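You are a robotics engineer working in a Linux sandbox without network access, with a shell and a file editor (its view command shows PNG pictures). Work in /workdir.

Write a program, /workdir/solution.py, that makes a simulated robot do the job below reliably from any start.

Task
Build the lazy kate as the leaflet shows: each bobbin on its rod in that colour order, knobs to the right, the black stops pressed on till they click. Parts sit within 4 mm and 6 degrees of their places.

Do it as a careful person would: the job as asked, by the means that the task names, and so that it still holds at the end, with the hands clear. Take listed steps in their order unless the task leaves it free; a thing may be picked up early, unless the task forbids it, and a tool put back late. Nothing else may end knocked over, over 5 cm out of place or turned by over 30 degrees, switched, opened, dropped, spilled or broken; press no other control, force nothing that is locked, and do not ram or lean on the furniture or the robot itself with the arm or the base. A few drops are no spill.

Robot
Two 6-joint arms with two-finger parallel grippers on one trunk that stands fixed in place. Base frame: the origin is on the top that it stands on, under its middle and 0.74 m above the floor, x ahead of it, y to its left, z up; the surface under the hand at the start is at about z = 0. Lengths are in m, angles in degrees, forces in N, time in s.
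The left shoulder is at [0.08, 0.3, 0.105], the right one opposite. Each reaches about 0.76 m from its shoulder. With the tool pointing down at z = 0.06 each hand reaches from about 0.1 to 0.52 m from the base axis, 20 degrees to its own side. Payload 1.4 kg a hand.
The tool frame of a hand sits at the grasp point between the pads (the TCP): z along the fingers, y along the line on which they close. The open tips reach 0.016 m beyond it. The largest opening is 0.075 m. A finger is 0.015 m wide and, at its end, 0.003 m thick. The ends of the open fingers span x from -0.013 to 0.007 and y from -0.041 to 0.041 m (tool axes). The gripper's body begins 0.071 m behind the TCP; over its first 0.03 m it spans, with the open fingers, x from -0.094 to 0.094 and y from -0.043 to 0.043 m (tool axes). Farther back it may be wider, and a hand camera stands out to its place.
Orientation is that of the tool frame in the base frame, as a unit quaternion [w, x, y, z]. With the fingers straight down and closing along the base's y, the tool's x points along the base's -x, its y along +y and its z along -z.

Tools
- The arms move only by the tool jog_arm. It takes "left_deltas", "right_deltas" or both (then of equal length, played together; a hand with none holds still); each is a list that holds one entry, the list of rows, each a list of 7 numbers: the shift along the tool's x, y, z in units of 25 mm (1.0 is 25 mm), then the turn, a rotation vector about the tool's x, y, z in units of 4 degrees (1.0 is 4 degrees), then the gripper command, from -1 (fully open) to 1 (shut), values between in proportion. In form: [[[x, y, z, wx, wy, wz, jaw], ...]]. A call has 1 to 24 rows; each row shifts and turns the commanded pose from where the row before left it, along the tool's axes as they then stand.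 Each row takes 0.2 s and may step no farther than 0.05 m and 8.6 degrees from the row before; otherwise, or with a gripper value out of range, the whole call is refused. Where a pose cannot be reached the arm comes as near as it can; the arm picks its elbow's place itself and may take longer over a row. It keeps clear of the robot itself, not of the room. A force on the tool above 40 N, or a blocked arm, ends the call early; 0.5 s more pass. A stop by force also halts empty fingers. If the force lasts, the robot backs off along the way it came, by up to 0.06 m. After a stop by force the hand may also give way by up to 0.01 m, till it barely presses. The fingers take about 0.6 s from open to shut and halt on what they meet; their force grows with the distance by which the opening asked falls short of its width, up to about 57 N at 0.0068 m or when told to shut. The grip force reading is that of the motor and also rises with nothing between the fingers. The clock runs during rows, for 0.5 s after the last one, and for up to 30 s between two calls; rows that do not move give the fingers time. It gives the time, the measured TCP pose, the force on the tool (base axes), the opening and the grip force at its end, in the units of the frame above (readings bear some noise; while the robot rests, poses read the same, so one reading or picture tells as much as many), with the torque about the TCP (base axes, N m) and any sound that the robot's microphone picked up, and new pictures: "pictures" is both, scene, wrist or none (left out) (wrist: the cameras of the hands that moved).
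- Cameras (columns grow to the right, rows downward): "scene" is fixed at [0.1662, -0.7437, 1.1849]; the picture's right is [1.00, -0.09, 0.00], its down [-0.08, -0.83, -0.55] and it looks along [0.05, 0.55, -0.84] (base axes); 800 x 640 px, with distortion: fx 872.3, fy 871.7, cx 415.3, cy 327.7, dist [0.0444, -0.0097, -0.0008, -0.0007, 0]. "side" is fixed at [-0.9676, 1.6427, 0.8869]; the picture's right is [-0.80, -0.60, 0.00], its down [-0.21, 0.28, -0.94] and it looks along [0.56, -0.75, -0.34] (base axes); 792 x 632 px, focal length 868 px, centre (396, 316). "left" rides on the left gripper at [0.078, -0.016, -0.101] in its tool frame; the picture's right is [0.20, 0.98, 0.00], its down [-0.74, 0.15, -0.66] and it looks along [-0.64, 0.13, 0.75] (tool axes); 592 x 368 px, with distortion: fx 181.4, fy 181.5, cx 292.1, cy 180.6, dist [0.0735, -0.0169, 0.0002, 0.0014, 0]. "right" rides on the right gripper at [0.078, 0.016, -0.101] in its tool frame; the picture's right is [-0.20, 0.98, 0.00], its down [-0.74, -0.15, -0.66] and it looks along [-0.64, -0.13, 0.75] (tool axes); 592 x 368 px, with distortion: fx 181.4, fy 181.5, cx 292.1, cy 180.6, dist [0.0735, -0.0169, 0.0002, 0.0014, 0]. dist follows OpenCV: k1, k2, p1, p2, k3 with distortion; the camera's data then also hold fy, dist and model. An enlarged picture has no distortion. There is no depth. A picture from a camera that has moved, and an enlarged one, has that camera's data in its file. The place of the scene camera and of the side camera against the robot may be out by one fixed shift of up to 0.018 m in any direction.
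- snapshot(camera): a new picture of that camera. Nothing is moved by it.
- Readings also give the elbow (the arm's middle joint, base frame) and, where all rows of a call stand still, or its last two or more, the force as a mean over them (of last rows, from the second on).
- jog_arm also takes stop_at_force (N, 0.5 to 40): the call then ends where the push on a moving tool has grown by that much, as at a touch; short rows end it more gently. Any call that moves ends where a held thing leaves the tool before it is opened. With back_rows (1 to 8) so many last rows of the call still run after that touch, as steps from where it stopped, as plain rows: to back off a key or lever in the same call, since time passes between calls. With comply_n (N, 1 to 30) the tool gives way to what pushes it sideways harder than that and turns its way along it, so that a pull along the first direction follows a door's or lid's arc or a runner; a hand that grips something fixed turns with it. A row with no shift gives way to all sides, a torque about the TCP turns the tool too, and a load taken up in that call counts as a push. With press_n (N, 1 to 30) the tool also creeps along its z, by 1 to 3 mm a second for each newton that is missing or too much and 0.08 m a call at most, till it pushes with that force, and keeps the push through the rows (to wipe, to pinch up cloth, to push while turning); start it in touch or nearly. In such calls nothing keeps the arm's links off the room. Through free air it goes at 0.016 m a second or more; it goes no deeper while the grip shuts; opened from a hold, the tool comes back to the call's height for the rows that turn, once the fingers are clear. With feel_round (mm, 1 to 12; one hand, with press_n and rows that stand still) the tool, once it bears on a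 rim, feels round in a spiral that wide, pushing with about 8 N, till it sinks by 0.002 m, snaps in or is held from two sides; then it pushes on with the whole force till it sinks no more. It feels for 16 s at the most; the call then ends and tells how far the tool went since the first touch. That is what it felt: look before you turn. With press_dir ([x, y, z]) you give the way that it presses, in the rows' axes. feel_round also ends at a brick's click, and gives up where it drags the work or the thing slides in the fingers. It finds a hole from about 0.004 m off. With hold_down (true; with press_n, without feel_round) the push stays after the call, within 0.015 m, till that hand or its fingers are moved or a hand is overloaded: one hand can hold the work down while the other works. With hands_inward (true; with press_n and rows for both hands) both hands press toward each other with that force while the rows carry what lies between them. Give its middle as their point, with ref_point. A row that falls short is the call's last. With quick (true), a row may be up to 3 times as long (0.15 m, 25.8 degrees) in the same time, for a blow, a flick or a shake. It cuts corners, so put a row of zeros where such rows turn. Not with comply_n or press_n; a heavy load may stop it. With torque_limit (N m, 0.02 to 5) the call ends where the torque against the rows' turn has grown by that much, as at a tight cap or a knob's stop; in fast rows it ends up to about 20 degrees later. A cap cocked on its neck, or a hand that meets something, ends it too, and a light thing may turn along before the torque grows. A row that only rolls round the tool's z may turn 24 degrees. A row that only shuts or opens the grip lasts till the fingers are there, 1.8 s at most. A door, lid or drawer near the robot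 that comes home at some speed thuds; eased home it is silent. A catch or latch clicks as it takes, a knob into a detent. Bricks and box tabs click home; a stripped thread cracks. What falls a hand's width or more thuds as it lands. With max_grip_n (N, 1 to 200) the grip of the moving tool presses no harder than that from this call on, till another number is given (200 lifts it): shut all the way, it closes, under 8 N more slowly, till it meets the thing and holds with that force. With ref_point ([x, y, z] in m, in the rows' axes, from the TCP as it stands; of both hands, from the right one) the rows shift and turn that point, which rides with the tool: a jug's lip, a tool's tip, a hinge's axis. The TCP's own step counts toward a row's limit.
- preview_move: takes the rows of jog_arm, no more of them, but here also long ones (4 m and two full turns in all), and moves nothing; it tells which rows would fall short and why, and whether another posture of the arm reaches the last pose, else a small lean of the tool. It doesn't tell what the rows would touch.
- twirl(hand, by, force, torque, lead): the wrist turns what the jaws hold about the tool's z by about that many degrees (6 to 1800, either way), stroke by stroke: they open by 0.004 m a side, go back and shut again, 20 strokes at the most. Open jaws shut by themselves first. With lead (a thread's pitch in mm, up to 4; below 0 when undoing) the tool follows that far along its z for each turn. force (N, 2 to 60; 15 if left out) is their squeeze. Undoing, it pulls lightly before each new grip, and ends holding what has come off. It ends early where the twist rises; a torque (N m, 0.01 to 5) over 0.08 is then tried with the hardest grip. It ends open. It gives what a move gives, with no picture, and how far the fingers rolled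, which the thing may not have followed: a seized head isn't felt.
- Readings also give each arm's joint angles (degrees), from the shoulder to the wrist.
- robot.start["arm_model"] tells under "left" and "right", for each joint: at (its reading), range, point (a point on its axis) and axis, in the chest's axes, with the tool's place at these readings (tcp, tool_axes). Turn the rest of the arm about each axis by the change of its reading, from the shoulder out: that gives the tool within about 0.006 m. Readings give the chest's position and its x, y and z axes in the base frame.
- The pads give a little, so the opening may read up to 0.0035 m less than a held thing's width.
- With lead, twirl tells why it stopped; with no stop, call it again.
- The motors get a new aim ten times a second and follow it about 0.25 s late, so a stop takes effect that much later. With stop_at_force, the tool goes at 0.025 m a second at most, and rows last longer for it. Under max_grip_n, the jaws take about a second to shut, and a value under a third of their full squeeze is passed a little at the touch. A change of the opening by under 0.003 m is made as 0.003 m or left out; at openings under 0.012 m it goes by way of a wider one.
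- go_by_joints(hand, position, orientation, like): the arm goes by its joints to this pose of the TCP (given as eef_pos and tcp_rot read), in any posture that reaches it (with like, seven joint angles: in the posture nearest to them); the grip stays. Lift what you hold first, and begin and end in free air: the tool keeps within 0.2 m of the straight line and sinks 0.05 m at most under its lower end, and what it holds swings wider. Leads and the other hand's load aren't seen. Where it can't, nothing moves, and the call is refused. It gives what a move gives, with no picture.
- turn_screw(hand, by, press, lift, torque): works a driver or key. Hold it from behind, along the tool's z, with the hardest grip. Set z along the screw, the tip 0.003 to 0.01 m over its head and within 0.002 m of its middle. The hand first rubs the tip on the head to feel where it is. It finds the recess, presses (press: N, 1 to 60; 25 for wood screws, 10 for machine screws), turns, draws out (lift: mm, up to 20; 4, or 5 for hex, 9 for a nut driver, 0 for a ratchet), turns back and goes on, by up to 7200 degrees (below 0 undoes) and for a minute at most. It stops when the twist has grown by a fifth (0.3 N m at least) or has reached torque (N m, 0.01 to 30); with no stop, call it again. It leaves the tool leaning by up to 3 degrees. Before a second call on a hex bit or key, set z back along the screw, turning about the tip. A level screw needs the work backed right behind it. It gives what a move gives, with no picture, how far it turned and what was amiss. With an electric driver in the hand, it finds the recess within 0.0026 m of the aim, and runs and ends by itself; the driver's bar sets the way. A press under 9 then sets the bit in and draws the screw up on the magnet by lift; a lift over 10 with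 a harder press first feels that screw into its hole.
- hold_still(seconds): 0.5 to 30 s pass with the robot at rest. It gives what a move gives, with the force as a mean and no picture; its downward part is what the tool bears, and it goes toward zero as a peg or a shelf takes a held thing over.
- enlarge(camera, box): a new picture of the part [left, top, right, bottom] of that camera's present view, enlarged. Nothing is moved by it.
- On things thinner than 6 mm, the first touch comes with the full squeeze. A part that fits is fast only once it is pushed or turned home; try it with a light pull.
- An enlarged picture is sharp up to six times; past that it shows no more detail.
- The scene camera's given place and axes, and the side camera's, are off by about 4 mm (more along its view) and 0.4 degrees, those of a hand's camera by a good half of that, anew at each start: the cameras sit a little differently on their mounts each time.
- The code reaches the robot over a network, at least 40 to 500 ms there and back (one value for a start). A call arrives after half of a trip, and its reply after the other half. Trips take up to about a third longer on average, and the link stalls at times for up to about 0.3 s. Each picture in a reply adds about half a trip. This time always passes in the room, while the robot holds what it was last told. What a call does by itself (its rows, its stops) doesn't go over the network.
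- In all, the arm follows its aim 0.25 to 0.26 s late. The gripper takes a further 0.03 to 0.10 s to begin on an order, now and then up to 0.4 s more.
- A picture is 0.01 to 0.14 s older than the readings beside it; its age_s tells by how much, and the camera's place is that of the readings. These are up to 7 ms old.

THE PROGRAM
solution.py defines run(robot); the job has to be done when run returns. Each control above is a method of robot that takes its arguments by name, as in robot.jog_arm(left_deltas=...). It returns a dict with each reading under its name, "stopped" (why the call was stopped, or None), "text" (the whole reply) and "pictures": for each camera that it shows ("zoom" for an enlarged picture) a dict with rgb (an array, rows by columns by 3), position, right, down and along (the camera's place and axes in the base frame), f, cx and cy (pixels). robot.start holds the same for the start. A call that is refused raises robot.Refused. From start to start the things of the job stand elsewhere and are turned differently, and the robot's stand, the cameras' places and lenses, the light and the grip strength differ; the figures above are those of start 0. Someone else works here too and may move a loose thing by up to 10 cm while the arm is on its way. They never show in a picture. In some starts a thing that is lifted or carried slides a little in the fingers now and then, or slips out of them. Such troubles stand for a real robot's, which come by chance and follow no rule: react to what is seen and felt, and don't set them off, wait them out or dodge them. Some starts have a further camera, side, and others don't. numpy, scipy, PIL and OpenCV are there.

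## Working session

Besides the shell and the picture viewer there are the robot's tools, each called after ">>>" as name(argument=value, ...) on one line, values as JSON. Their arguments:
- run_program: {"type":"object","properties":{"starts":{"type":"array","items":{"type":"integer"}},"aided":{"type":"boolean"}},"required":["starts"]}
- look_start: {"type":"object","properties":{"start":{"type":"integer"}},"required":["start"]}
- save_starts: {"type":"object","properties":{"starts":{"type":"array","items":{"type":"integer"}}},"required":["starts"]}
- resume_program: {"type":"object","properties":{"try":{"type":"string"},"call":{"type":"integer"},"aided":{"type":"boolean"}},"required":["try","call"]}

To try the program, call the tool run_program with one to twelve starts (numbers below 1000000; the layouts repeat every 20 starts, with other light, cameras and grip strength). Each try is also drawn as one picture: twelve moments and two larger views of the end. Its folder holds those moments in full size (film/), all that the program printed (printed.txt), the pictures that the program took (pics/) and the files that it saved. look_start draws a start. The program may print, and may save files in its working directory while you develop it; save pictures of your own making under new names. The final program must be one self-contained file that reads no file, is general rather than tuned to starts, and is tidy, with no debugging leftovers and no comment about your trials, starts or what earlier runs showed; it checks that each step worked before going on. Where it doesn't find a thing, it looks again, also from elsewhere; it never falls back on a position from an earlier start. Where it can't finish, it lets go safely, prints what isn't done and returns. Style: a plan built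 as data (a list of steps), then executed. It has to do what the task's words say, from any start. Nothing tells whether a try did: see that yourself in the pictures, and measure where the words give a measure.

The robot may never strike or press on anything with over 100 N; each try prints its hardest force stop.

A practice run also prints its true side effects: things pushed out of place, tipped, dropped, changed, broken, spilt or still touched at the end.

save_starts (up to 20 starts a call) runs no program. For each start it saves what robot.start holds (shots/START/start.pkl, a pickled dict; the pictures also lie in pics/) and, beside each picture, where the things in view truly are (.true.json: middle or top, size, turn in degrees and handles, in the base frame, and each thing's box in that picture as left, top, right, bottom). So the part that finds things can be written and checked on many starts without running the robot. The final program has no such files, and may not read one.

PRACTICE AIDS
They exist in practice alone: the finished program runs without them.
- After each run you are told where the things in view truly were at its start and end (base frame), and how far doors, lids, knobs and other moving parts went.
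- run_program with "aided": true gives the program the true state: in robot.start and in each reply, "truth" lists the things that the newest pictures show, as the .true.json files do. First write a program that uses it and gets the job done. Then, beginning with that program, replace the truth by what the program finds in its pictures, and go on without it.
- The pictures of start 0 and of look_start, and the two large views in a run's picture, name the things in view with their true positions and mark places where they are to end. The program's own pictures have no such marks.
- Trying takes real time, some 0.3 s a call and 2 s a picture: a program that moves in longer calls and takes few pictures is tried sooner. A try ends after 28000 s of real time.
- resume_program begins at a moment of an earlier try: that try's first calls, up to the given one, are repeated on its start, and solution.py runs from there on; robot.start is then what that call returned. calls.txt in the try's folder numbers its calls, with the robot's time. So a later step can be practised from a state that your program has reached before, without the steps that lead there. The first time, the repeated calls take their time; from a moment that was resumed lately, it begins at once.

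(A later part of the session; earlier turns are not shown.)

>>> run_program(starts=[115,119,121,122,123,125,126,129,130,131,133,134], aided=true)

```text
start 115: the program ran to its end; ended at 475 s after 309 calls; force stops 0; side effects: kate rod is still touched; picture: runs/019_start115/film.png
truly, at the start (base frame, m): kate side board middle [0.317, 0.39, 0.039], turned -90.0 degrees; kate side board middle [0.317, 0.45, 0.039], turned -90.0 degrees; red plying bobbin middle [0.411, 0.22, 0.035], turned 0.0 degrees; bobbin rod middle [0.242, -0.258, 0.027], turned -178.0 degrees; yellow plying bobbin middle [0.231, 0.22, 0.035], turned 0.0 degrees; bobbin rod middle [0.317, -0.258, 0.027], turned -178.0 degrees; teal plying bobbin middle [0.321, 0.22, 0.035], turned 0.0 degrees; bobbin rod middle [0.392, -0.258, 0.027], turned -178.0 degrees; yarn guide post middle [0.407, 0.32, 0.054], turned -90.0 degrees; rod stop middle [0.219, 0.32, 0.019], turned 0.0 degrees; rod stop middle [0.274, 0.32, 0.019], turned 0.0 degrees; rod stop middle [0.329, 0.32, 0.019], turned 0.0 degrees; cream napkin middle [0.327, -0.492, 0.022], its own corners [[0.408, -0.422, 0.001], [0.369, -0.543, 0.001], [0.342, -0.607, 0.001], [0.297, -0.437, 0.045]], 24% lying open; lazy kate base middle [0.315, 0.055, 0.018], turned -90.0 degrees; lazy kate kit board middle [0.317, 0.055, 0.014], turned -90.0 degrees; lazy kate leaflet middle [0.615, 0.062, 0.133], turned -85.0 degrees
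truly, at the end (base frame, m): kate side board middle [0.328, 0.004, 0.047], turned -90.0 degrees; kate side board middle [0.327, 0.107, 0.047], turned -90.0 degrees; red plying bobbin middle [0.412, 0.22, 0.035], turned 0.0 degrees; bobbin rod middle [0.396, 0.048, 0.059], turned -180.0 degrees; yellow plying bobbin middle [0.232, 0.22, 0.035], turned 0.0 degrees; bobbin rod middle [0.327, -0.081, 0.064], turned 1.0 degrees; teal plying bobbin middle [0.396, 0.055, 0.057], turned 0.0 degrees; bobbin rod middle [0.392, -0.257, 0.027], turned 179.0 degrees; yarn guide post middle [0.407, 0.32, 0.054], turned -90.0 degrees; rod stop middle [0.219, 0.32, 0.019], turned 1.0 degrees; rod stop middle [0.274, 0.32, 0.019], turned 1.0 degrees; rod stop middle [0.329, 0.32, 0.019], turned 1.0 degrees; lazy kate base middle [0.316, 0.055, 0.018], turned -90.0 degrees; lazy kate kit board middle [0.318, 0.055, 0.014], turned -90.0 degrees; lazy kate leaflet middle [0.615, 0.062, 0.133], turned -85.0 degrees; cream napkin middle [0.327, -0.492, 0.022], its own corners [[0.408, -0.422, 0.001], [0.369, -0.543, 0.001], [0.342, -0.607, 0.001], [0.297, -0.437, 0.045]], 24% lying open
start the far rod: the far rod isn't seen where the fingers should have it
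start the far rod: the far rod isn't seen where the fingers should have it
start the middle rod: the middle rod isn't seen where the fingers should have it
start the middle rod: the middle rod isn't seen where the fingers should have it
start the middle rod: the middle rod isn't seen where the fingers should have it
start the middle rod: the middle rod isn't seen where the fingers should have it

start 119: the program ran to its end; ended at 97 s after 43 calls; force stops 0; side effects: none; picture: runs/019_start119/film.png
truly, at the start (base frame, m): kate side board middle [0.317, 0.39, 0.039], turned -90.0 degrees; kate side board middle [0.317, 0.45, 0.039], turned -90.0 degrees; red plying bobbin middle [0.411, 0.22, 0.035], turned 0.0 degrees; bobbin rod middle [0.242, -0.258, 0.027], turned -178.0 degrees; yellow plying bobbin middle [0.231, 0.22, 0.035], turned 0.0 degrees; bobbin rod middle [0.317, -0.258, 0.027], turned -178.0 degrees; teal plying bobbin middle [0.321, 0.22, 0.035], turned 0.0 degrees; bobbin rod middle [0.392, -0.258, 0.027], turned -178.0 degrees; yarn guide post middle [0.407, 0.32, 0.054], turned -90.0 degrees; rod stop middle [0.219, 0.32, 0.019], turned 0.0 degrees; rod stop middle [0.274, 0.32, 0.019], turned 0.0 degrees; rod stop middle [0.329, 0.32, 0.019], turned 0.0 degrees; cream napkin middle [0.327, -0.492, 0.022], its own corners [[0.408, -0.422, 0.001], [0.369, -0.543, 0.001], [0.342, -0.607, 0.001], [0.297, -0.437, 0.045]], 24% lying open; lazy kate base middle [0.315, 0.055, 0.018], turned -90.0 degrees; lazy kate kit board middle [0.317, 0.055, 0.014], turned -90.0 degrees; lazy kate leaflet middle [0.596, -0.031, 0.133], turned -96.0 degrees
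truly, at the end (base frame, m): kate side board middle [0.327, 0.004, 0.047], turned -90.0 degrees; kate side board middle [0.317, 0.45, 0.039], turned -90.0 degrees; red plying bobbin middle [0.411, 0.22, 0.035], turned 0.0 degrees; bobbin rod middle [0.24, -0.258, 0.027], turned 179.0 degrees; yellow plying bobbin middle [0.231, 0.22, 0.035], turned 0.0 degrees; bobbin rod middle [0.315, -0.257, 0.027], turned 179.0 degrees; teal plying bobbin middle [0.321, 0.22, 0.035], turned 0.0 degrees; bobbin rod middle [0.39, -0.257, 0.027], turned 179.0 degrees; yarn guide post middle [0.407, 0.32, 0.054], turned -90.0 degrees; rod stop middle [0.219, 0.32, 0.019], turned 0.0 degrees; rod stop middle [0.274, 0.32, 0.019], turned 0.0 degrees; rod stop middle [0.329, 0.32, 0.019], turned 0.0 degrees; lazy kate base middle [0.315, 0.055, 0.018], turned -90.0 degrees; lazy kate kit board middle [0.317, 0.055, 0.014], turned -90.0 degrees; lazy kate leaflet middle [0.596, -0.031, 0.133], turned -96.0 degrees; cream napkin middle [0.327, -0.492, 0.022], its own corners [[0.408, -0.422, 0.001], [0.369, -0.543, 0.001], [0.342, -0.607, 0.001], [0.297, -0.437, 0.045]], 24% lying open

start 121: the program ran to its end; ended at 155 s after 79 calls; force stops 0; side effects: none; picture: runs/019_start121/film.png
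truly, at the start (base frame, m): kate side board middle [0.267, 0.29, 0.039], turned -90.0 degrees; kate side board middle [0.267, 0.35, 0.039], turned -90.0 degrees; red plying bobbin middle [0.361, 0.12, 0.035], turned 0.0 degrees; bobbin rod middle [0.192, -0.358, 0.027], turned -178.0 degrees; yellow plying bobbin middle [0.181, 0.12, 0.035], turned 0.0 degrees; bobbin rod middle [0.267, -0.358, 0.027], turned -178.0 degrees; teal plying bobbin middle [0.271, 0.12, 0.035], turned 0.0 degrees; bobbin rod middle [0.342, -0.358, 0.027], turned -178.0 degrees; yarn guide post middle [0.357, 0.22, 0.054], turned -90.0 degrees; rod stop middle [0.169, 0.22, 0.019], turned 0.0 degrees; rod stop middle [0.224, 0.22, 0.019], turned 0.0 degrees; rod stop middle [0.279, 0.22, 0.019], turned 0.0 degrees; lazy kate leaflet middle [0.561, -0.104, 0.133], turned -84.0 degrees; yellow t-shirt middle [0.236, 0.53, 0.032], its own corners (two of the hem, then the upper outer ends) [[0.24, 0.451, 0.001], [0.232, 0.523, 0.001], [0.334, 0.579, 0.001], [0.159, 0.475, 0.001]], the middle of its top edge [0.258, 0.614, 0.005], 20% lying open; lazy kate base middle [0.265, -0.045, 0.018], turned -90.0 degrees; lazy kate kit board middle [0.267, -0.045, 0.014], turned -90.0 degrees
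truly, at the end (base frame, m): kate side board middle [0.277, -0.096, 0.047], turned -90.0 degrees; kate side board middle [0.277, 0.006, 0.047], turned -90.0 degrees; red plying bobbin middle [0.361, 0.12, 0.035], turned 0.0 degrees; bobbin rod middle [0.19, -0.357, 0.027], turned 179.0 degrees; yellow plying bobbin middle [0.181, 0.12, 0.035], turned 0.0 degrees; bobbin rod middle [0.265, -0.357, 0.027], turned 179.0 degrees; teal plying bobbin middle [0.271, 0.12, 0.035], turned 0.0 degrees; bobbin rod middle [0.34, -0.357, 0.027], turned 179.0 degrees; yarn guide post middle [0.357, 0.22, 0.054], turned -90.0 degrees; rod stop middle [0.169, 0.22, 0.019], turned 0.0 degrees; rod stop middle [0.224, 0.22, 0.019], turned 0.0 degrees; rod stop middle [0.279, 0.22, 0.019], turned 0.0 degrees; lazy kate base middle [0.265, -0.045, 0.018], turned -90.0 degrees; lazy kate kit board middle [0.267, -0.045, 0.014], turned -90.0 degrees; lazy kate leaflet middle [0.561, -0.104, 0.133], turned -84.0 degrees; cream napkin middle [0.277, -0.592, 0.022], its own corners [[0.358, -0.522, 0.001], [0.319, -0.643, 0.001], [0.292, -0.707, 0.001], [0.247, -0.537, 0.045]], 24% lying open

start 122: the program ran to its end; ended at 162 s after 91 calls; force stops 0; side effects: none; picture: runs/019_start122/film.png
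truly, at the start (base frame, m): kate side board middle [0.317, 0.34, 0.039], turned -90.0 degrees; kate side board middle [0.317, 0.4, 0.039], turned -90.0 degrees; red plying bobbin middle [0.411, 0.17, 0.035], turned 0.0 degrees; bobbin rod middle [0.242, -0.308, 0.027], turned -178.0 degrees; yellow plying bobbin middle [0.231, 0.17, 0.035], turned 0.0 degrees; bobbin rod middle [0.317, -0.308, 0.027], turned -178.0 degrees; teal plying bobbin middle [0.321, 0.17, 0.035], turned 0.0 degrees; bobbin rod middle [0.392, -0.308, 0.027], turned -178.0 degrees; yarn guide post middle [0.407, 0.27, 0.054], turned -90.0 degrees; rod stop middle [0.219, 0.27, 0.019], turned 0.0 degrees; rod stop middle [0.274, 0.27, 0.019], turned 0.0 degrees; rod stop middle [0.329, 0.27, 0.019], turned 0.0 degrees; cream napkin middle [0.327, -0.542, 0.022], its own corners [[0.408, -0.472, 0.001], [0.369, -0.593, 0.001], [0.342, -0.657, 0.001], [0.297, -0.487, 0.045]], 24% lying open; yellow t-shirt middle [0.286, 0.58, 0.032], its own corners (two of the hem, then the upper outer ends) [[0.29, 0.501, 0.001], [0.282, 0.573, 0.001], [0.384, 0.629, 0.001], [0.209, 0.525, 0.001]], the middle of its top edge [0.308, 0.664, 0.005], 20% lying open; lazy kate base middle [0.315, 0.005, 0.018], turned -90.0 degrees; lazy kate kit board middle [0.317, 0.005, 0.014], turned -90.0 degrees
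truly, at the end (base frame, m): kate side board middle [0.385, 0.096, 0.026], turned 90.0 degrees; kate side board middle [0.336, 0.367, 0.039], turned -91.0 degrees; red plying bobbin middle [0.411, 0.171, 0.035], turned 0.0 degrees; bobbin rod middle [0.374, -0.197, 0.026], turned 39.0 degrees; yellow plying bobbin middle [0.223, 0.17, 0.035], turned -180.0 degrees; bobbin rod middle [0.315, -0.307, 0.027], turned 179.0 degrees; teal plying bobbin middle [0.277, 0.17, 0.034], turned 180.0 degrees; bobbin rod middle [0.39, -0.307, 0.027], turned 179.0 degrees; yarn guide post middle [0.241, 0.055, 0.031], turned -77.0 degrees; rod stop middle [0.219, 0.27, 0.019], turned 0.0 degrees; rod stop middle [0.274, 0.27, 0.019], turned 0.0 degrees; rod stop middle [0.329, 0.27, 0.019], turned 0.0 degrees; lazy kate base middle [0.315, 0.005, 0.018], turned -90.0 degrees; lazy kate kit board middle [0.317, 0.005, 0.014], turned -90.0 degrees; cream napkin middle [0.327, -0.542, 0.022], its own corners [[0.408, -0.472, 0.001], [0.369, -0.593, 0.001], [0.342, -0.657, 0.001], [0.297, -0.487, 0.045]], 24% lying open; yellow t-shirt middle [0.286, 0.58, 0.032], its own corners (two of the hem, then the upper outer ends) [[0.29, 0.501, 0.001], [0.282, 0.573, 0.001], [0.384, 0.629, 0.001], [0.209, 0.525, 0.001]], the middle of its top edge [0.308, 0.664, 0.005], 20% lying open

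start 123: the program ran to its end; ended at 169 s after 89 calls; force stops 0; side effects: none; picture: runs/019_start123/film.png
truly, at the start (base frame, m): kate side board middle [0.267, 0.29, 0.039], turned -90.0 degrees; kate side board middle [0.267, 0.35, 0.039], turned -90.0 degrees; red plying bobbin middle [0.361, 0.12, 0.035], turned 0.0 degrees; bobbin rod middle [0.192, -0.358, 0.027], turned -178.0 degrees; yellow plying bobbin middle [0.181, 0.12, 0.035], turned 0.0 degrees; bobbin rod middle [0.267, -0.358, 0.027], turned -178.0 degrees; teal plying bobbin middle [0.271, 0.12, 0.035], turned 0.0 degrees; bobbin rod middle [0.342, -0.358, 0.027], turned -178.0 degrees; yarn guide post middle [0.357, 0.22, 0.054], turned -90.0 degrees; rod stop middle [0.169, 0.22, 0.019], turned 0.0 degrees; rod stop middle [0.224, 0.22, 0.019], turned 0.0 degrees; rod stop middle [0.279, 0.22, 0.019], turned 0.0 degrees; lazy kate leaflet middle [0.545, -0.043, 0.133], turned -94.0 degrees; yellow t-shirt middle [0.236, 0.53, 0.032], its own corners (two of the hem, then the upper outer ends) [[0.24, 0.451, 0.001], [0.232, 0.523, 0.001], [0.334, 0.579, 0.001], [0.159, 0.475, 0.001]], the middle of its top edge [0.258, 0.614, 0.005], 20% lying open; lazy kate base middle [0.265, -0.045, 0.018], turned -90.0 degrees; lazy kate kit board middle [0.267, -0.045, 0.014], turned -90.0 degrees
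truly, at the end (base frame, m): kate side board middle [0.333, 0.045, 0.026], turned 90.0 degrees; kate side board middle [0.268, 0.374, 0.021], turned 90.0 degrees; red plying bobbin middle [0.361, 0.12, 0.035], turned 0.0 degrees; bobbin rod middle [0.284, -0.299, 0.033], turned -143.0 degrees; yellow plying bobbin middle [0.181, 0.12, 0.035], turned 0.0 degrees; bobbin rod middle [0.265, -0.357, 0.027], turned 179.0 degrees; teal plying bobbin middle [0.271, 0.12, 0.034], turned 0.0 degrees; bobbin rod middle [0.34, -0.357, 0.027], turned 179.0 degrees; yarn guide post middle [0.357, 0.22, 0.054], turned -90.0 degrees; rod stop middle [0.169, 0.22, 0.019], turned 0.0 degrees; rod stop middle [0.224, 0.22, 0.019], turned 0.0 degrees; rod stop middle [0.304, 0.084, 0.019], turned -178.0 degrees; cream napkin middle [0.277, -0.592, 0.022], its own corners [[0.358, -0.522, 0.001], [0.319, -0.643, 0.001], [0.292, -0.707, 0.001], [0.247, -0.537, 0.045]], 24% lying open; lazy kate base middle [0.265, -0.045, 0.018], turned -90.0 degrees; yellow t-shirt middle [0.236, 0.53, 0.032], its own corners (two of the hem, then the upper outer ends) [[0.24, 0.451, 0.001], [0.232, 0.523, 0.001], [0.334, 0.579, 0.001], [0.159, 0.475, 0.001]], the middle of its top edge [0.258, 0.614, 0.005], 20% lying open; lazy kate kit board middle [0.267, -0.045, 0.014], turned -90.0 degrees

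start 125: the program ran to its end; ended at 190 s after 93 calls; force stops 0; side effects: none; picture: runs/019_start125/film.png
truly, at the start (base frame, m): kate side board middle [0.317, 0.34, 0.039], turned -90.0 degrees; kate side board middle [0.317, 0.4, 0.039], turned -90.0 degrees; red plying bobbin middle [0.411, 0.17, 0.035], turned 0.0 degrees; bobbin rod middle [0.242, -0.308, 0.027], turned -178.0 degrees; yellow plying bobbin middle [0.231, 0.17, 0.035], turned 0.0 degrees; bobbin rod middle [0.317, -0.308, 0.027], turned -178.0 degrees; teal plying bobbin middle [0.321, 0.17, 0.035], turned 0.0 degrees; bobbin rod middle [0.392, -0.308, 0.027], turned -178.0 degrees; yarn guide post middle [0.407, 0.27, 0.054], turned -90.0 degrees; rod stop middle [0.219, 0.27, 0.019], turned 0.0 degrees; rod stop middle [0.274, 0.27, 0.019], turned 0.0 degrees; rod stop middle [0.329, 0.27, 0.019], turned 0.0 degrees; cream napkin middle [0.327, -0.542, 0.022], its own corners [[0.408, -0.472, 0.001], [0.369, -0.593, 0.001], [0.342, -0.657, 0.001], [0.297, -0.487, 0.045]], 24% lying open; yellow t-shirt middle [0.286, 0.58, 0.032], its own corners (two of the hem, then the upper outer ends) [[0.29, 0.501, 0.001], [0.282, 0.573, 0.001], [0.384, 0.629, 0.001], [0.209, 0.525, 0.001]], the middle of its top edge [0.308, 0.664, 0.005], 20% lying open; lazy kate base middle [0.315, 0.005, 0.018], turned -90.0 degrees; lazy kate kit board middle [0.317, 0.005, 0.014], turned -90.0 degrees
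truly, at the end (base frame, m): kate side board middle [0.384, 0.094, 0.026], turned -90.0 degrees; kate side board middle [0.365, 0.267, 0.058], turned -90.0 degrees; red plying bobbin middle [0.411, 0.172, 0.035], turned 0.0 degrees; bobbin rod middle [0.283, -0.27, 0.029], turned -38.0 degrees; yellow plying bobbin middle [0.231, 0.17, 0.035], turned 0.0 degrees; bobbin rod middle [0.315, -0.307, 0.027], turned 179.0 degrees; teal plying bobbin middle [0.321, 0.171, 0.035], turned 0.0 degrees; bobbin rod middle [0.39, -0.307, 0.027], turned 179.0 degrees; yarn guide post middle [0.378, 0.199, 0.014], turned -180.0 degrees; rod stop middle [0.219, 0.27, 0.019], turned 0.0 degrees; rod stop middle [0.273, 0.27, 0.019], turned 0.0 degrees; rod stop middle [0.349, 0.17, 0.019], turned 179.0 degrees; lazy kate base middle [0.315, 0.005, 0.018], turned -90.0 degrees; lazy kate kit board middle [0.317, 0.005, 0.014], turned -90.0 degrees; cream napkin middle [0.327, -0.542, 0.022], its own corners [[0.408, -0.472, 0.001], [0.369, -0.593, 0.001], [0.342, -0.657, 0.001], [0.297, -0.487, 0.045]], 24% lying open; lazy kate leaflet middle [0.619, 0.002, 0.133], turned -84.0 degrees

start 126: the program ran to its end; ended at 174 s after 97 calls; force stops 0; side effects: none; picture: runs/019_start126/film.png
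truly, at the start (base frame, m): kate side board middle [0.267, 0.29, 0.039], turned -90.0 degrees; kate side board middle [0.267, 0.35, 0.039], turned -90.0 degrees; red plying bobbin middle [0.361, 0.12, 0.035], turned 0.0 degrees; bobbin rod middle [0.192, -0.358, 0.027], turned -178.0 degrees; yellow plying bobbin middle [0.181, 0.12, 0.035], turned 0.0 degrees; bobbin rod middle [0.267, -0.358, 0.027], turned -178.0 degrees; teal plying bobbin middle [0.271, 0.12, 0.035], turned 0.0 degrees; bobbin rod middle [0.342, -0.358, 0.027], turned -178.0 degrees; yarn guide post middle [0.357, 0.22, 0.054], turned -90.0 degrees; rod stop middle [0.169, 0.22, 0.019], turned 0.0 degrees; rod stop middle [0.224, 0.22, 0.019], turned 0.0 degrees; rod stop middle [0.279, 0.22, 0.019], turned 0.0 degrees; lazy kate leaflet middle [0.535, -0.134, 0.133], turned -92.0 degrees; yellow t-shirt middle [0.236, 0.53, 0.032], its own corners (two of the hem, then the upper outer ends) [[0.24, 0.451, 0.001], [0.232, 0.523, 0.001], [0.334, 0.579, 0.001], [0.159, 0.475, 0.001]], the middle of its top edge [0.258, 0.614, 0.005], 20% lying open; lazy kate base middle [0.265, -0.045, 0.018], turned -90.0 degrees; lazy kate kit board middle [0.267, -0.045, 0.014], turned -90.0 degrees
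truly, at the end (base frame, m): kate side board middle [0.293, 0.048, 0.06], turned -51.0 degrees; kate side board middle [0.283, 0.32, 0.039], turned -91.0 degrees; red plying bobbin middle [0.361, 0.129, 0.035], turned -1.0 degrees; bobbin rod middle [0.309, -0.281, 0.04], turned -19.0 degrees; yellow plying bobbin middle [0.181, 0.12, 0.035], turned 0.0 degrees; bobbin rod middle [0.265, -0.357, 0.027], turned 179.0 degrees; teal plying bobbin middle [0.33, 0.032, 0.048], turned 53.0 degrees; bobbin rod middle [0.34, -0.357, 0.027], turned 179.0 degrees; yarn guide post middle [0.103, 0.049, 0.01], turned -72.0 degrees; rod stop middle [0.169, 0.22, 0.019], turned 0.0 degrees; rod stop middle [0.224, 0.22, 0.019], turned 0.0 degrees; rod stop middle [0.279, 0.22, 0.019], turned 0.0 degrees; lazy kate base middle [0.265, -0.045, 0.018], turned -90.0 degrees; lazy kate kit board middle [0.267, -0.045, 0.014], turned -90.0 degrees; cream napkin middle [0.277, -0.592, 0.022], its own corners [[0.358, -0.522, 0.001], [0.319, -0.643, 0.001], [0.292, -0.707, 0.001], [0.247, -0.537, 0.045]], 24% lying open; lazy kate leaflet middle [0.535, -0.134, 0.133], turned -92.0 degrees

start 129: the program ran to its end; ended at 161 s after 93 calls; force stops 0; side effects: none; picture: runs/019_start129/film.png
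truly, at the start (base frame, m): kate side board middle [0.317, 0.44, 0.039], turned -90.0 degrees; kate side board middle [0.317, 0.5, 0.039], turned -90.0 degrees; red plying bobbin middle [0.411, 0.27, 0.035], turned 0.0 degrees; bobbin rod middle [0.242, -0.208, 0.027], turned -178.0 degrees; yellow plying bobbin middle [0.231, 0.27, 0.035], turned 0.0 degrees; bobbin rod middle [0.317, -0.208, 0.027], turned -178.0 degrees; teal plying bobbin middle [0.321, 0.27, 0.035], turned 0.0 degrees; bobbin rod middle [0.392, -0.208, 0.027], turned -178.0 degrees; yarn guide post middle [0.407, 0.37, 0.054], turned -90.0 degrees; rod stop middle [0.219, 0.37, 0.019], turned 0.0 degrees; rod stop middle [0.274, 0.37, 0.019], turned 0.0 degrees; rod stop middle [0.329, 0.37, 0.019], turned 0.0 degrees; cream napkin middle [0.327, -0.442, 0.022], its own corners [[0.408, -0.372, 0.001], [0.369, -0.493, 0.001], [0.342, -0.557, 0.001], [0.297, -0.387, 0.045]], 24% lying open; lazy kate base middle [0.315, 0.105, 0.018], turned -90.0 degrees; lazy kate kit board middle [0.317, 0.105, 0.014], turned -90.0 degrees; lazy kate leaflet middle [0.615, 0.065, 0.133], turned -101.0 degrees
truly, at the end (base frame, m): kate side board middle [0.325, 0.054, 0.053], turned -90.0 degrees; kate side board middle [0.343, 0.466, 0.026], turned -21.0 degrees; red plying bobbin middle [0.411, 0.27, 0.035], turned 0.0 degrees; bobbin rod middle [0.274, -0.185, 0.028], turned -23.0 degrees; yellow plying bobbin middle [0.231, 0.27, 0.035], turned 0.0 degrees; bobbin rod middle [0.315, -0.207, 0.027], turned 179.0 degrees; teal plying bobbin middle [0.357, 0.244, 0.034], turned 0.0 degrees; bobbin rod middle [0.39, -0.207, 0.027], turned 179.0 degrees; yarn guide post middle [0.407, 0.37, 0.054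], turned -90.0 degrees; rod stop middle [0.219, 0.37, 0.019], turned 0.0 degrees; rod stop middle [0.274, 0.37, 0.019], turned 0.0 degrees; rod stop middle [0.362, 0.317, 0.019], turned 0.0 degrees; lazy kate base middle [0.315, 0.105, 0.018], turned -90.0 degrees; lazy kate kit board middle [0.317, 0.105, 0.014], turned -90.0 degrees; cream napkin middle [0.327, -0.442, 0.022], its own corners [[0.408, -0.372, 0.001], [0.369, -0.493, 0.001], [0.342, -0.557, 0.001], [0.297, -0.387, 0.045]], 24% lying open; lazy kate leaflet middle [0.615, 0.065, 0.133], turned -101.0 degrees

start 130: the program ran to its end; ended at 164 s after 91 calls; force stops 0; side effects: none; picture: runs/019_start130/film.png
truly, at the start (base frame, m): kate side board middle [0.317, 0.29, 0.039], turned -90.0 degrees; kate side board middle [0.317, 0.35, 0.039], turned -90.0 degrees; red plying bobbin middle [0.411, 0.12, 0.035], turned 0.0 degrees; bobbin rod middle [0.242, -0.358, 0.027], turned -178.0 degrees; yellow plying bobbin middle [0.231, 0.12, 0.035], turned 0.0 degrees; bobbin rod middle [0.317, -0.358, 0.027], turned -178.0 degrees; teal plying bobbin middle [0.321, 0.12, 0.035], turned 0.0 degrees; bobbin rod middle [0.392, -0.358, 0.027], turned -178.0 degrees; yarn guide post middle [0.407, 0.22, 0.054], turned -90.0 degrees; rod stop middle [0.219, 0.22, 0.019], turned 0.0 degrees; rod stop middle [0.274, 0.22, 0.019], turned 0.0 degrees; rod stop middle [0.329, 0.22, 0.019], turned 0.0 degrees; yellow t-shirt middle [0.286, 0.53, 0.032], its own corners (two of the hem, then the upper outer ends) [[0.29, 0.451, 0.001], [0.282, 0.523, 0.001], [0.384, 0.579, 0.001], [0.209, 0.475, 0.001]], the middle of its top edge [0.308, 0.614, 0.005], 20% lying open; lazy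 kate base middle [0.315, -0.045, 0.018], turned -90.0 degrees; lazy kate leaflet middle [0.585, -0.071, 0.133], turned -91.0 degrees; lazy kate kit board middle [0.317, -0.045, 0.014], turned -90.0 degrees
truly, at the end (base frame, m): kate side board middle [0.372, 0.093, 0.066], turned -78.0 degrees; kate side board middle [0.349, 0.117, 0.06], turned -78.0 degrees; red plying bobbin middle [0.411, 0.12, 0.035], turned 0.0 degrees; bobbin rod middle [0.248, -0.353, 0.03], turned 178.0 degrees; yellow plying bobbin middle [0.222, 0.12, 0.035], turned 180.0 degrees; bobbin rod middle [0.315, -0.357, 0.027], turned 179.0 degrees; teal plying bobbin middle [0.362, 0.042, 0.045], turned 56.0 degrees; bobbin rod middle [0.39, -0.357, 0.027], turned 179.0 degrees; yarn guide post middle [0.407, 0.22, 0.054], turned -90.0 degrees; rod stop middle [0.219, 0.22, 0.019], turned 0.0 degrees; rod stop middle [0.274, 0.22, 0.019], turned 0.0 degrees; rod stop middle [0.366, 0.125, 0.019], turned 36.0 degrees; lazy kate base middle [0.315, -0.045, 0.018], turned -90.0 degrees; lazy kate kit board middle [0.317, -0.045, 0.014], turned -90.0 degrees; cream napkin middle [0.327, -0.592, 0.022], its own corners [[0.408, -0.522, 0.001], [0.369, -0.643, 0.001], [0.342, -0.707, 0.001], [0.297, -0.537, 0.045]], 24% lying open; lazy kate leaflet middle [0.585, -0.071, 0.133], turned -91.0 degrees

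start 131: the program ran to its end; ended at 214 s after 93 calls; force stops 0; side effects: none; picture: runs/019_start131/film.png
truly, at the start (base frame, m): kate side board middle [0.317, 0.34, 0.039], turned -90.0 degrees; kate side board middle [0.317, 0.4, 0.039], turned -90.0 degrees; red plying bobbin middle [0.411, 0.17, 0.035], turned 0.0 degrees; bobbin rod middle [0.242, -0.308, 0.027], turned -178.0 degrees; yellow plying bobbin middle [0.231, 0.17, 0.035], turned 0.0 degrees; bobbin rod middle [0.317, -0.308, 0.027], turned -178.0 degrees; teal plying bobbin middle [0.321, 0.17, 0.035], turned 0.0 degrees; bobbin rod middle [0.392, -0.308, 0.027], turned -178.0 degrees; yarn guide post middle [0.407, 0.27, 0.054], turned -90.0 degrees; rod stop middle [0.219, 0.27, 0.019], turned 0.0 degrees; rod stop middle [0.274, 0.27, 0.019], turned 0.0 degrees; rod stop middle [0.329, 0.27, 0.019], turned 0.0 degrees; cream napkin middle [0.327, -0.542, 0.022], its own corners [[0.408, -0.472, 0.001], [0.369, -0.593, 0.001], [0.342, -0.657, 0.001], [0.297, -0.487, 0.045]], 24% lying open; yellow t-shirt middle [0.286, 0.58, 0.032], its own corners (two of the hem, then the upper outer ends) [[0.29, 0.501, 0.001], [0.282, 0.573, 0.001], [0.384, 0.629, 0.001], [0.209, 0.525, 0.001]], the middle of its top edge [0.308, 0.664, 0.005], 20% lying open; lazy kate base middle [0.315, 0.005, 0.018], turned -90.0 degrees; lazy kate kit board middle [0.317, 0.005, 0.014], turned -90.0 degrees
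truly, at the end (base frame, m): kate side board middle [0.341, -0.022, 0.059], turned -90.0 degrees; kate side board middle [0.358, 0.198, 0.071], turned -88.0 degrees; red plying bobbin middle [0.411, 0.17, 0.035], turned 0.0 degrees; bobbin rod middle [0.334, -0.254, 0.032], turned 6.0 degrees; yellow plying bobbin middle [0.231, 0.17, 0.035], turned 0.0 degrees; bobbin rod middle [0.315, -0.307, 0.027], turned 179.0 degrees; teal plying bobbin middle [0.361, 0.099, 0.044], turned 46.0 degrees; bobbin rod middle [0.39, -0.307, 0.027], turned 179.0 degrees; yarn guide post middle [0.407, 0.27, 0.054], turned -90.0 degrees; rod stop middle [0.219, 0.27, 0.019], turned 0.0 degrees; rod stop middle [0.274, 0.27, 0.019], turned 0.0 degrees; rod stop middle [0.332, 0.242, 0.018], turned -98.0 degrees; lazy kate base middle [0.315, 0.005, 0.018], turned -90.0 degrees; lazy kate kit board middle [0.317, 0.005, 0.014], turned -90.0 degrees; cream napkin middle [0.327, -0.542, 0.022], its own corners [[0.408, -0.472, 0.001], [0.369, -0.593, 0.001], [0.342, -0.657, 0.001], [0.297, -0.487, 0.045]], 24% lying open; lazy kate leaflet middle [0.618, -0.048, 0.133], turned -96.0 degrees

start 133: the program ran to its end; ended at 156 s after 94 calls; force stops 0; side effects: none; picture: runs/019_start133/film.png
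truly, at the start (base frame, m): kate side board middle [0.317, 0.39, 0.039], turned -90.0 degrees; kate side board middle [0.317, 0.45, 0.039], turned -90.0 degrees; red plying bobbin middle [0.411, 0.22, 0.035], turned 0.0 degrees; bobbin rod middle [0.242, -0.258, 0.027], turned -178.0 degrees; yellow plying bobbin middle [0.231, 0.22, 0.035], turned 0.0 degrees; bobbin rod middle [0.317, -0.258, 0.027], turned -178.0 degrees; teal plying bobbin middle [0.321, 0.22, 0.035], turned 0.0 degrees; bobbin rod middle [0.392, -0.258, 0.027], turned -178.0 degrees; yarn guide post middle [0.407, 0.32, 0.054], turned -90.0 degrees; rod stop middle [0.219, 0.32, 0.019], turned 0.0 degrees; rod stop middle [0.274, 0.32, 0.019], turned 0.0 degrees; rod stop middle [0.329, 0.32, 0.019], turned 0.0 degrees; cream napkin middle [0.327, -0.492, 0.022], its own corners [[0.408, -0.422, 0.001], [0.369, -0.543, 0.001], [0.342, -0.607, 0.001], [0.297, -0.437, 0.045]], 24% lying open; lazy kate base middle [0.315, 0.055, 0.018], turned -90.0 degrees; lazy kate kit board middle [0.317, 0.055, 0.014], turned -90.0 degrees; lazy kate leaflet middle [0.587, 0.052, 0.133], turned -93.0 degrees
truly, at the end (base frame, m): kate side board middle [0.374, 0.138, 0.039], turned -89.0 degrees; kate side board middle [0.341, 0.366, 0.028], turned -90.0 degrees; red plying bobbin middle [0.411, 0.22, 0.035], turned 0.0 degrees; bobbin rod middle [0.336, -0.202, 0.033], turned -35.0 degrees; yellow plying bobbin middle [0.231, 0.22, 0.035], turned 0.0 degrees; bobbin rod middle [0.315, -0.257, 0.027], turned 179.0 degrees; teal plying bobbin middle [0.321, 0.22, 0.035], turned 0.0 degrees; bobbin rod middle [0.39, -0.257, 0.027], turned 179.0 degrees; yarn guide post middle [0.351, 0.204, 0.014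], turned 6.0 degrees; rod stop middle [0.219, 0.32, 0.019], turned 0.0 degrees; rod stop middle [0.274, 0.32, 0.019], turned 0.0 degrees; rod stop middle [0.354, 0.284, 0.019], turned 0.0 degrees; lazy kate base middle [0.315, 0.055, 0.018], turned -90.0 degrees; lazy kate kit board middle [0.317, 0.055, 0.014], turned -90.0 degrees; cream napkin middle [0.327, -0.492, 0.022], its own corners [[0.408, -0.422, 0.001], [0.369, -0.543, 0.001], [0.342, -0.607, 0.001], [0.297, -0.437, 0.045]], 24% lying open; lazy kate leaflet middle [0.587, 0.052, 0.133], turned -93.0 degrees

start 134: the program ran to its end; ended at 178 s after 86 calls; force stops 0; side effects: none; picture: runs/019_start134/film.png
truly, at the start (base frame, m): kate side board middle [0.317, 0.24, 0.039], turned -90.0 degrees; kate side board middle [0.317, 0.3, 0.039], turned -90.0 degrees; red plying bobbin middle [0.411, 0.07, 0.035], turned 0.0 degrees; bobbin rod middle [0.242, -0.408, 0.027], turned -178.0 degrees; yellow plying bobbin middle [0.231, 0.07, 0.035], turned 0.0 degrees; bobbin rod middle [0.317, -0.408, 0.027], turned -178.0 degrees; teal plying bobbin middle [0.321, 0.07, 0.035], turned 0.0 degrees; bobbin rod middle [0.392, -0.408, 0.027], turned -178.0 degrees; yarn guide post middle [0.407, 0.17, 0.054], turned -90.0 degrees; rod stop middle [0.219, 0.17, 0.019], turned 0.0 degrees; rod stop middle [0.274, 0.17, 0.019], turned 0.0 degrees; rod stop middle [0.329, 0.17, 0.019], turned 0.0 degrees; yellow t-shirt middle [0.286, 0.48, 0.032], its own corners (two of the hem, then the upper outer ends) [[0.29, 0.401, 0.001], [0.282, 0.473, 0.001], [0.384, 0.529, 0.001], [0.209, 0.425, 0.001]], the middle of its top edge [0.308, 0.564, 0.005], 20% lying open; lazy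 kate leaflet middle [0.581, -0.136, 0.133], turned -89.0 degrees; lazy kate base middle [0.315, -0.095, 0.018], turned -90.0 degrees; lazy kate kit board middle [0.317, -0.095, 0.014], turned -90.0 degrees
truly, at the end (base frame, m): kate side board middle [0.316, 0.239, 0.039], turned -90.0 degrees; kate side board middle [0.36, 0.07, 0.046], turned 0.0 degrees; red plying bobbin middle [0.411, 0.074, 0.034], turned 0.0 degrees; bobbin rod middle [0.354, -0.326, 0.044], turned -54.0 degrees; yellow plying bobbin middle [0.231, 0.07, 0.035], turned 0.0 degrees; bobbin rod middle [0.315, -0.407, 0.027], turned 179.0 degrees; teal plying bobbin middle [0.381, -0.015, 0.047], turned 47.0 degrees; bobbin rod middle [0.39, -0.407, 0.027], turned 179.0 degrees; yarn guide post middle [0.311, -0.01, 0.052], turned -90.0 degrees; rod stop middle [0.219, 0.17, 0.019], turned 0.0 degrees; rod stop middle [0.274, 0.17, 0.019], turned 0.0 degrees; rod stop middle [0.329, 0.17, 0.019], turned 0.0 degrees; lazy kate base middle [0.315, -0.095, 0.018], turned -90.0 degrees; lazy kate kit board middle [0.317, -0.095, 0.014], turned -90.0 degrees; cream napkin middle [0.327, -0.642, 0.022], its own corners [[0.408, -0.572, 0.001], [0.369, -0.693, 0.001], [0.342, -0.757, 0.001], [0.297, -0.587, 0.045]], 24% lying open; lazy kate leaflet middle [0.581, -0.136, 0.133], turned -89.0 degrees
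```

```bash
cd /workdir && ls && wc -l src/*.py && ls runs | tail -40
```

```text
__pycache__
build.py
cal1.py
cal2.py
cal3.py
cal4.py
cams.pkl
common.py
dev.py
dev2.py
dims.json
exp_lib.py
f1.txt
f2.txt
fake.py
final_v1.py
hook.py
kin0.py
lg.sh
lint.py
misses.py
off.py
pics
resume.txt
runs
sh2.py
shares.py
sheet.py
shots
skimage_free.py
solution.py
src
src_v1
src_v14
src_v15
src_v16
src_v17
start0
stats.sh
t1.py
t10.py
t11.py
t2.py
t3.py
t4.py
t5.py
t6.py
t7.py
t8.py
t9.py
truth_all.txt
view
x1.py
x2.py
x3.py
x4.py
x5.py
x6.py
x7.py
  119 src/a_geometry.py
  141 src/b_shapes.py
  109 src/c_parts.py
  351 src/d_vision.py
  295 src/e_arms.py
  127 src/f_kit.py
  314 src/g_handling.py
  346 src/h_job.py
 1802 total
015_start61
015_start74
016_start0
016_start9
017_start0
017_start1
017_start10
017_start13
017_start14
017_start2
017_start3
017_start5
017_start6
017_start7
017_start8
017_start9
018_start110
018_start111
018_start112
018_start113
018_start114
018_start115
018_start116
018_start117
018_start118
018_start119
018_start120
018_start121
019_start115
019_start119
019_start121
019_start122
019_start123
019_start125
019_start126
019_start129
019_start130
019_start131
019_start133
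019_start134
```

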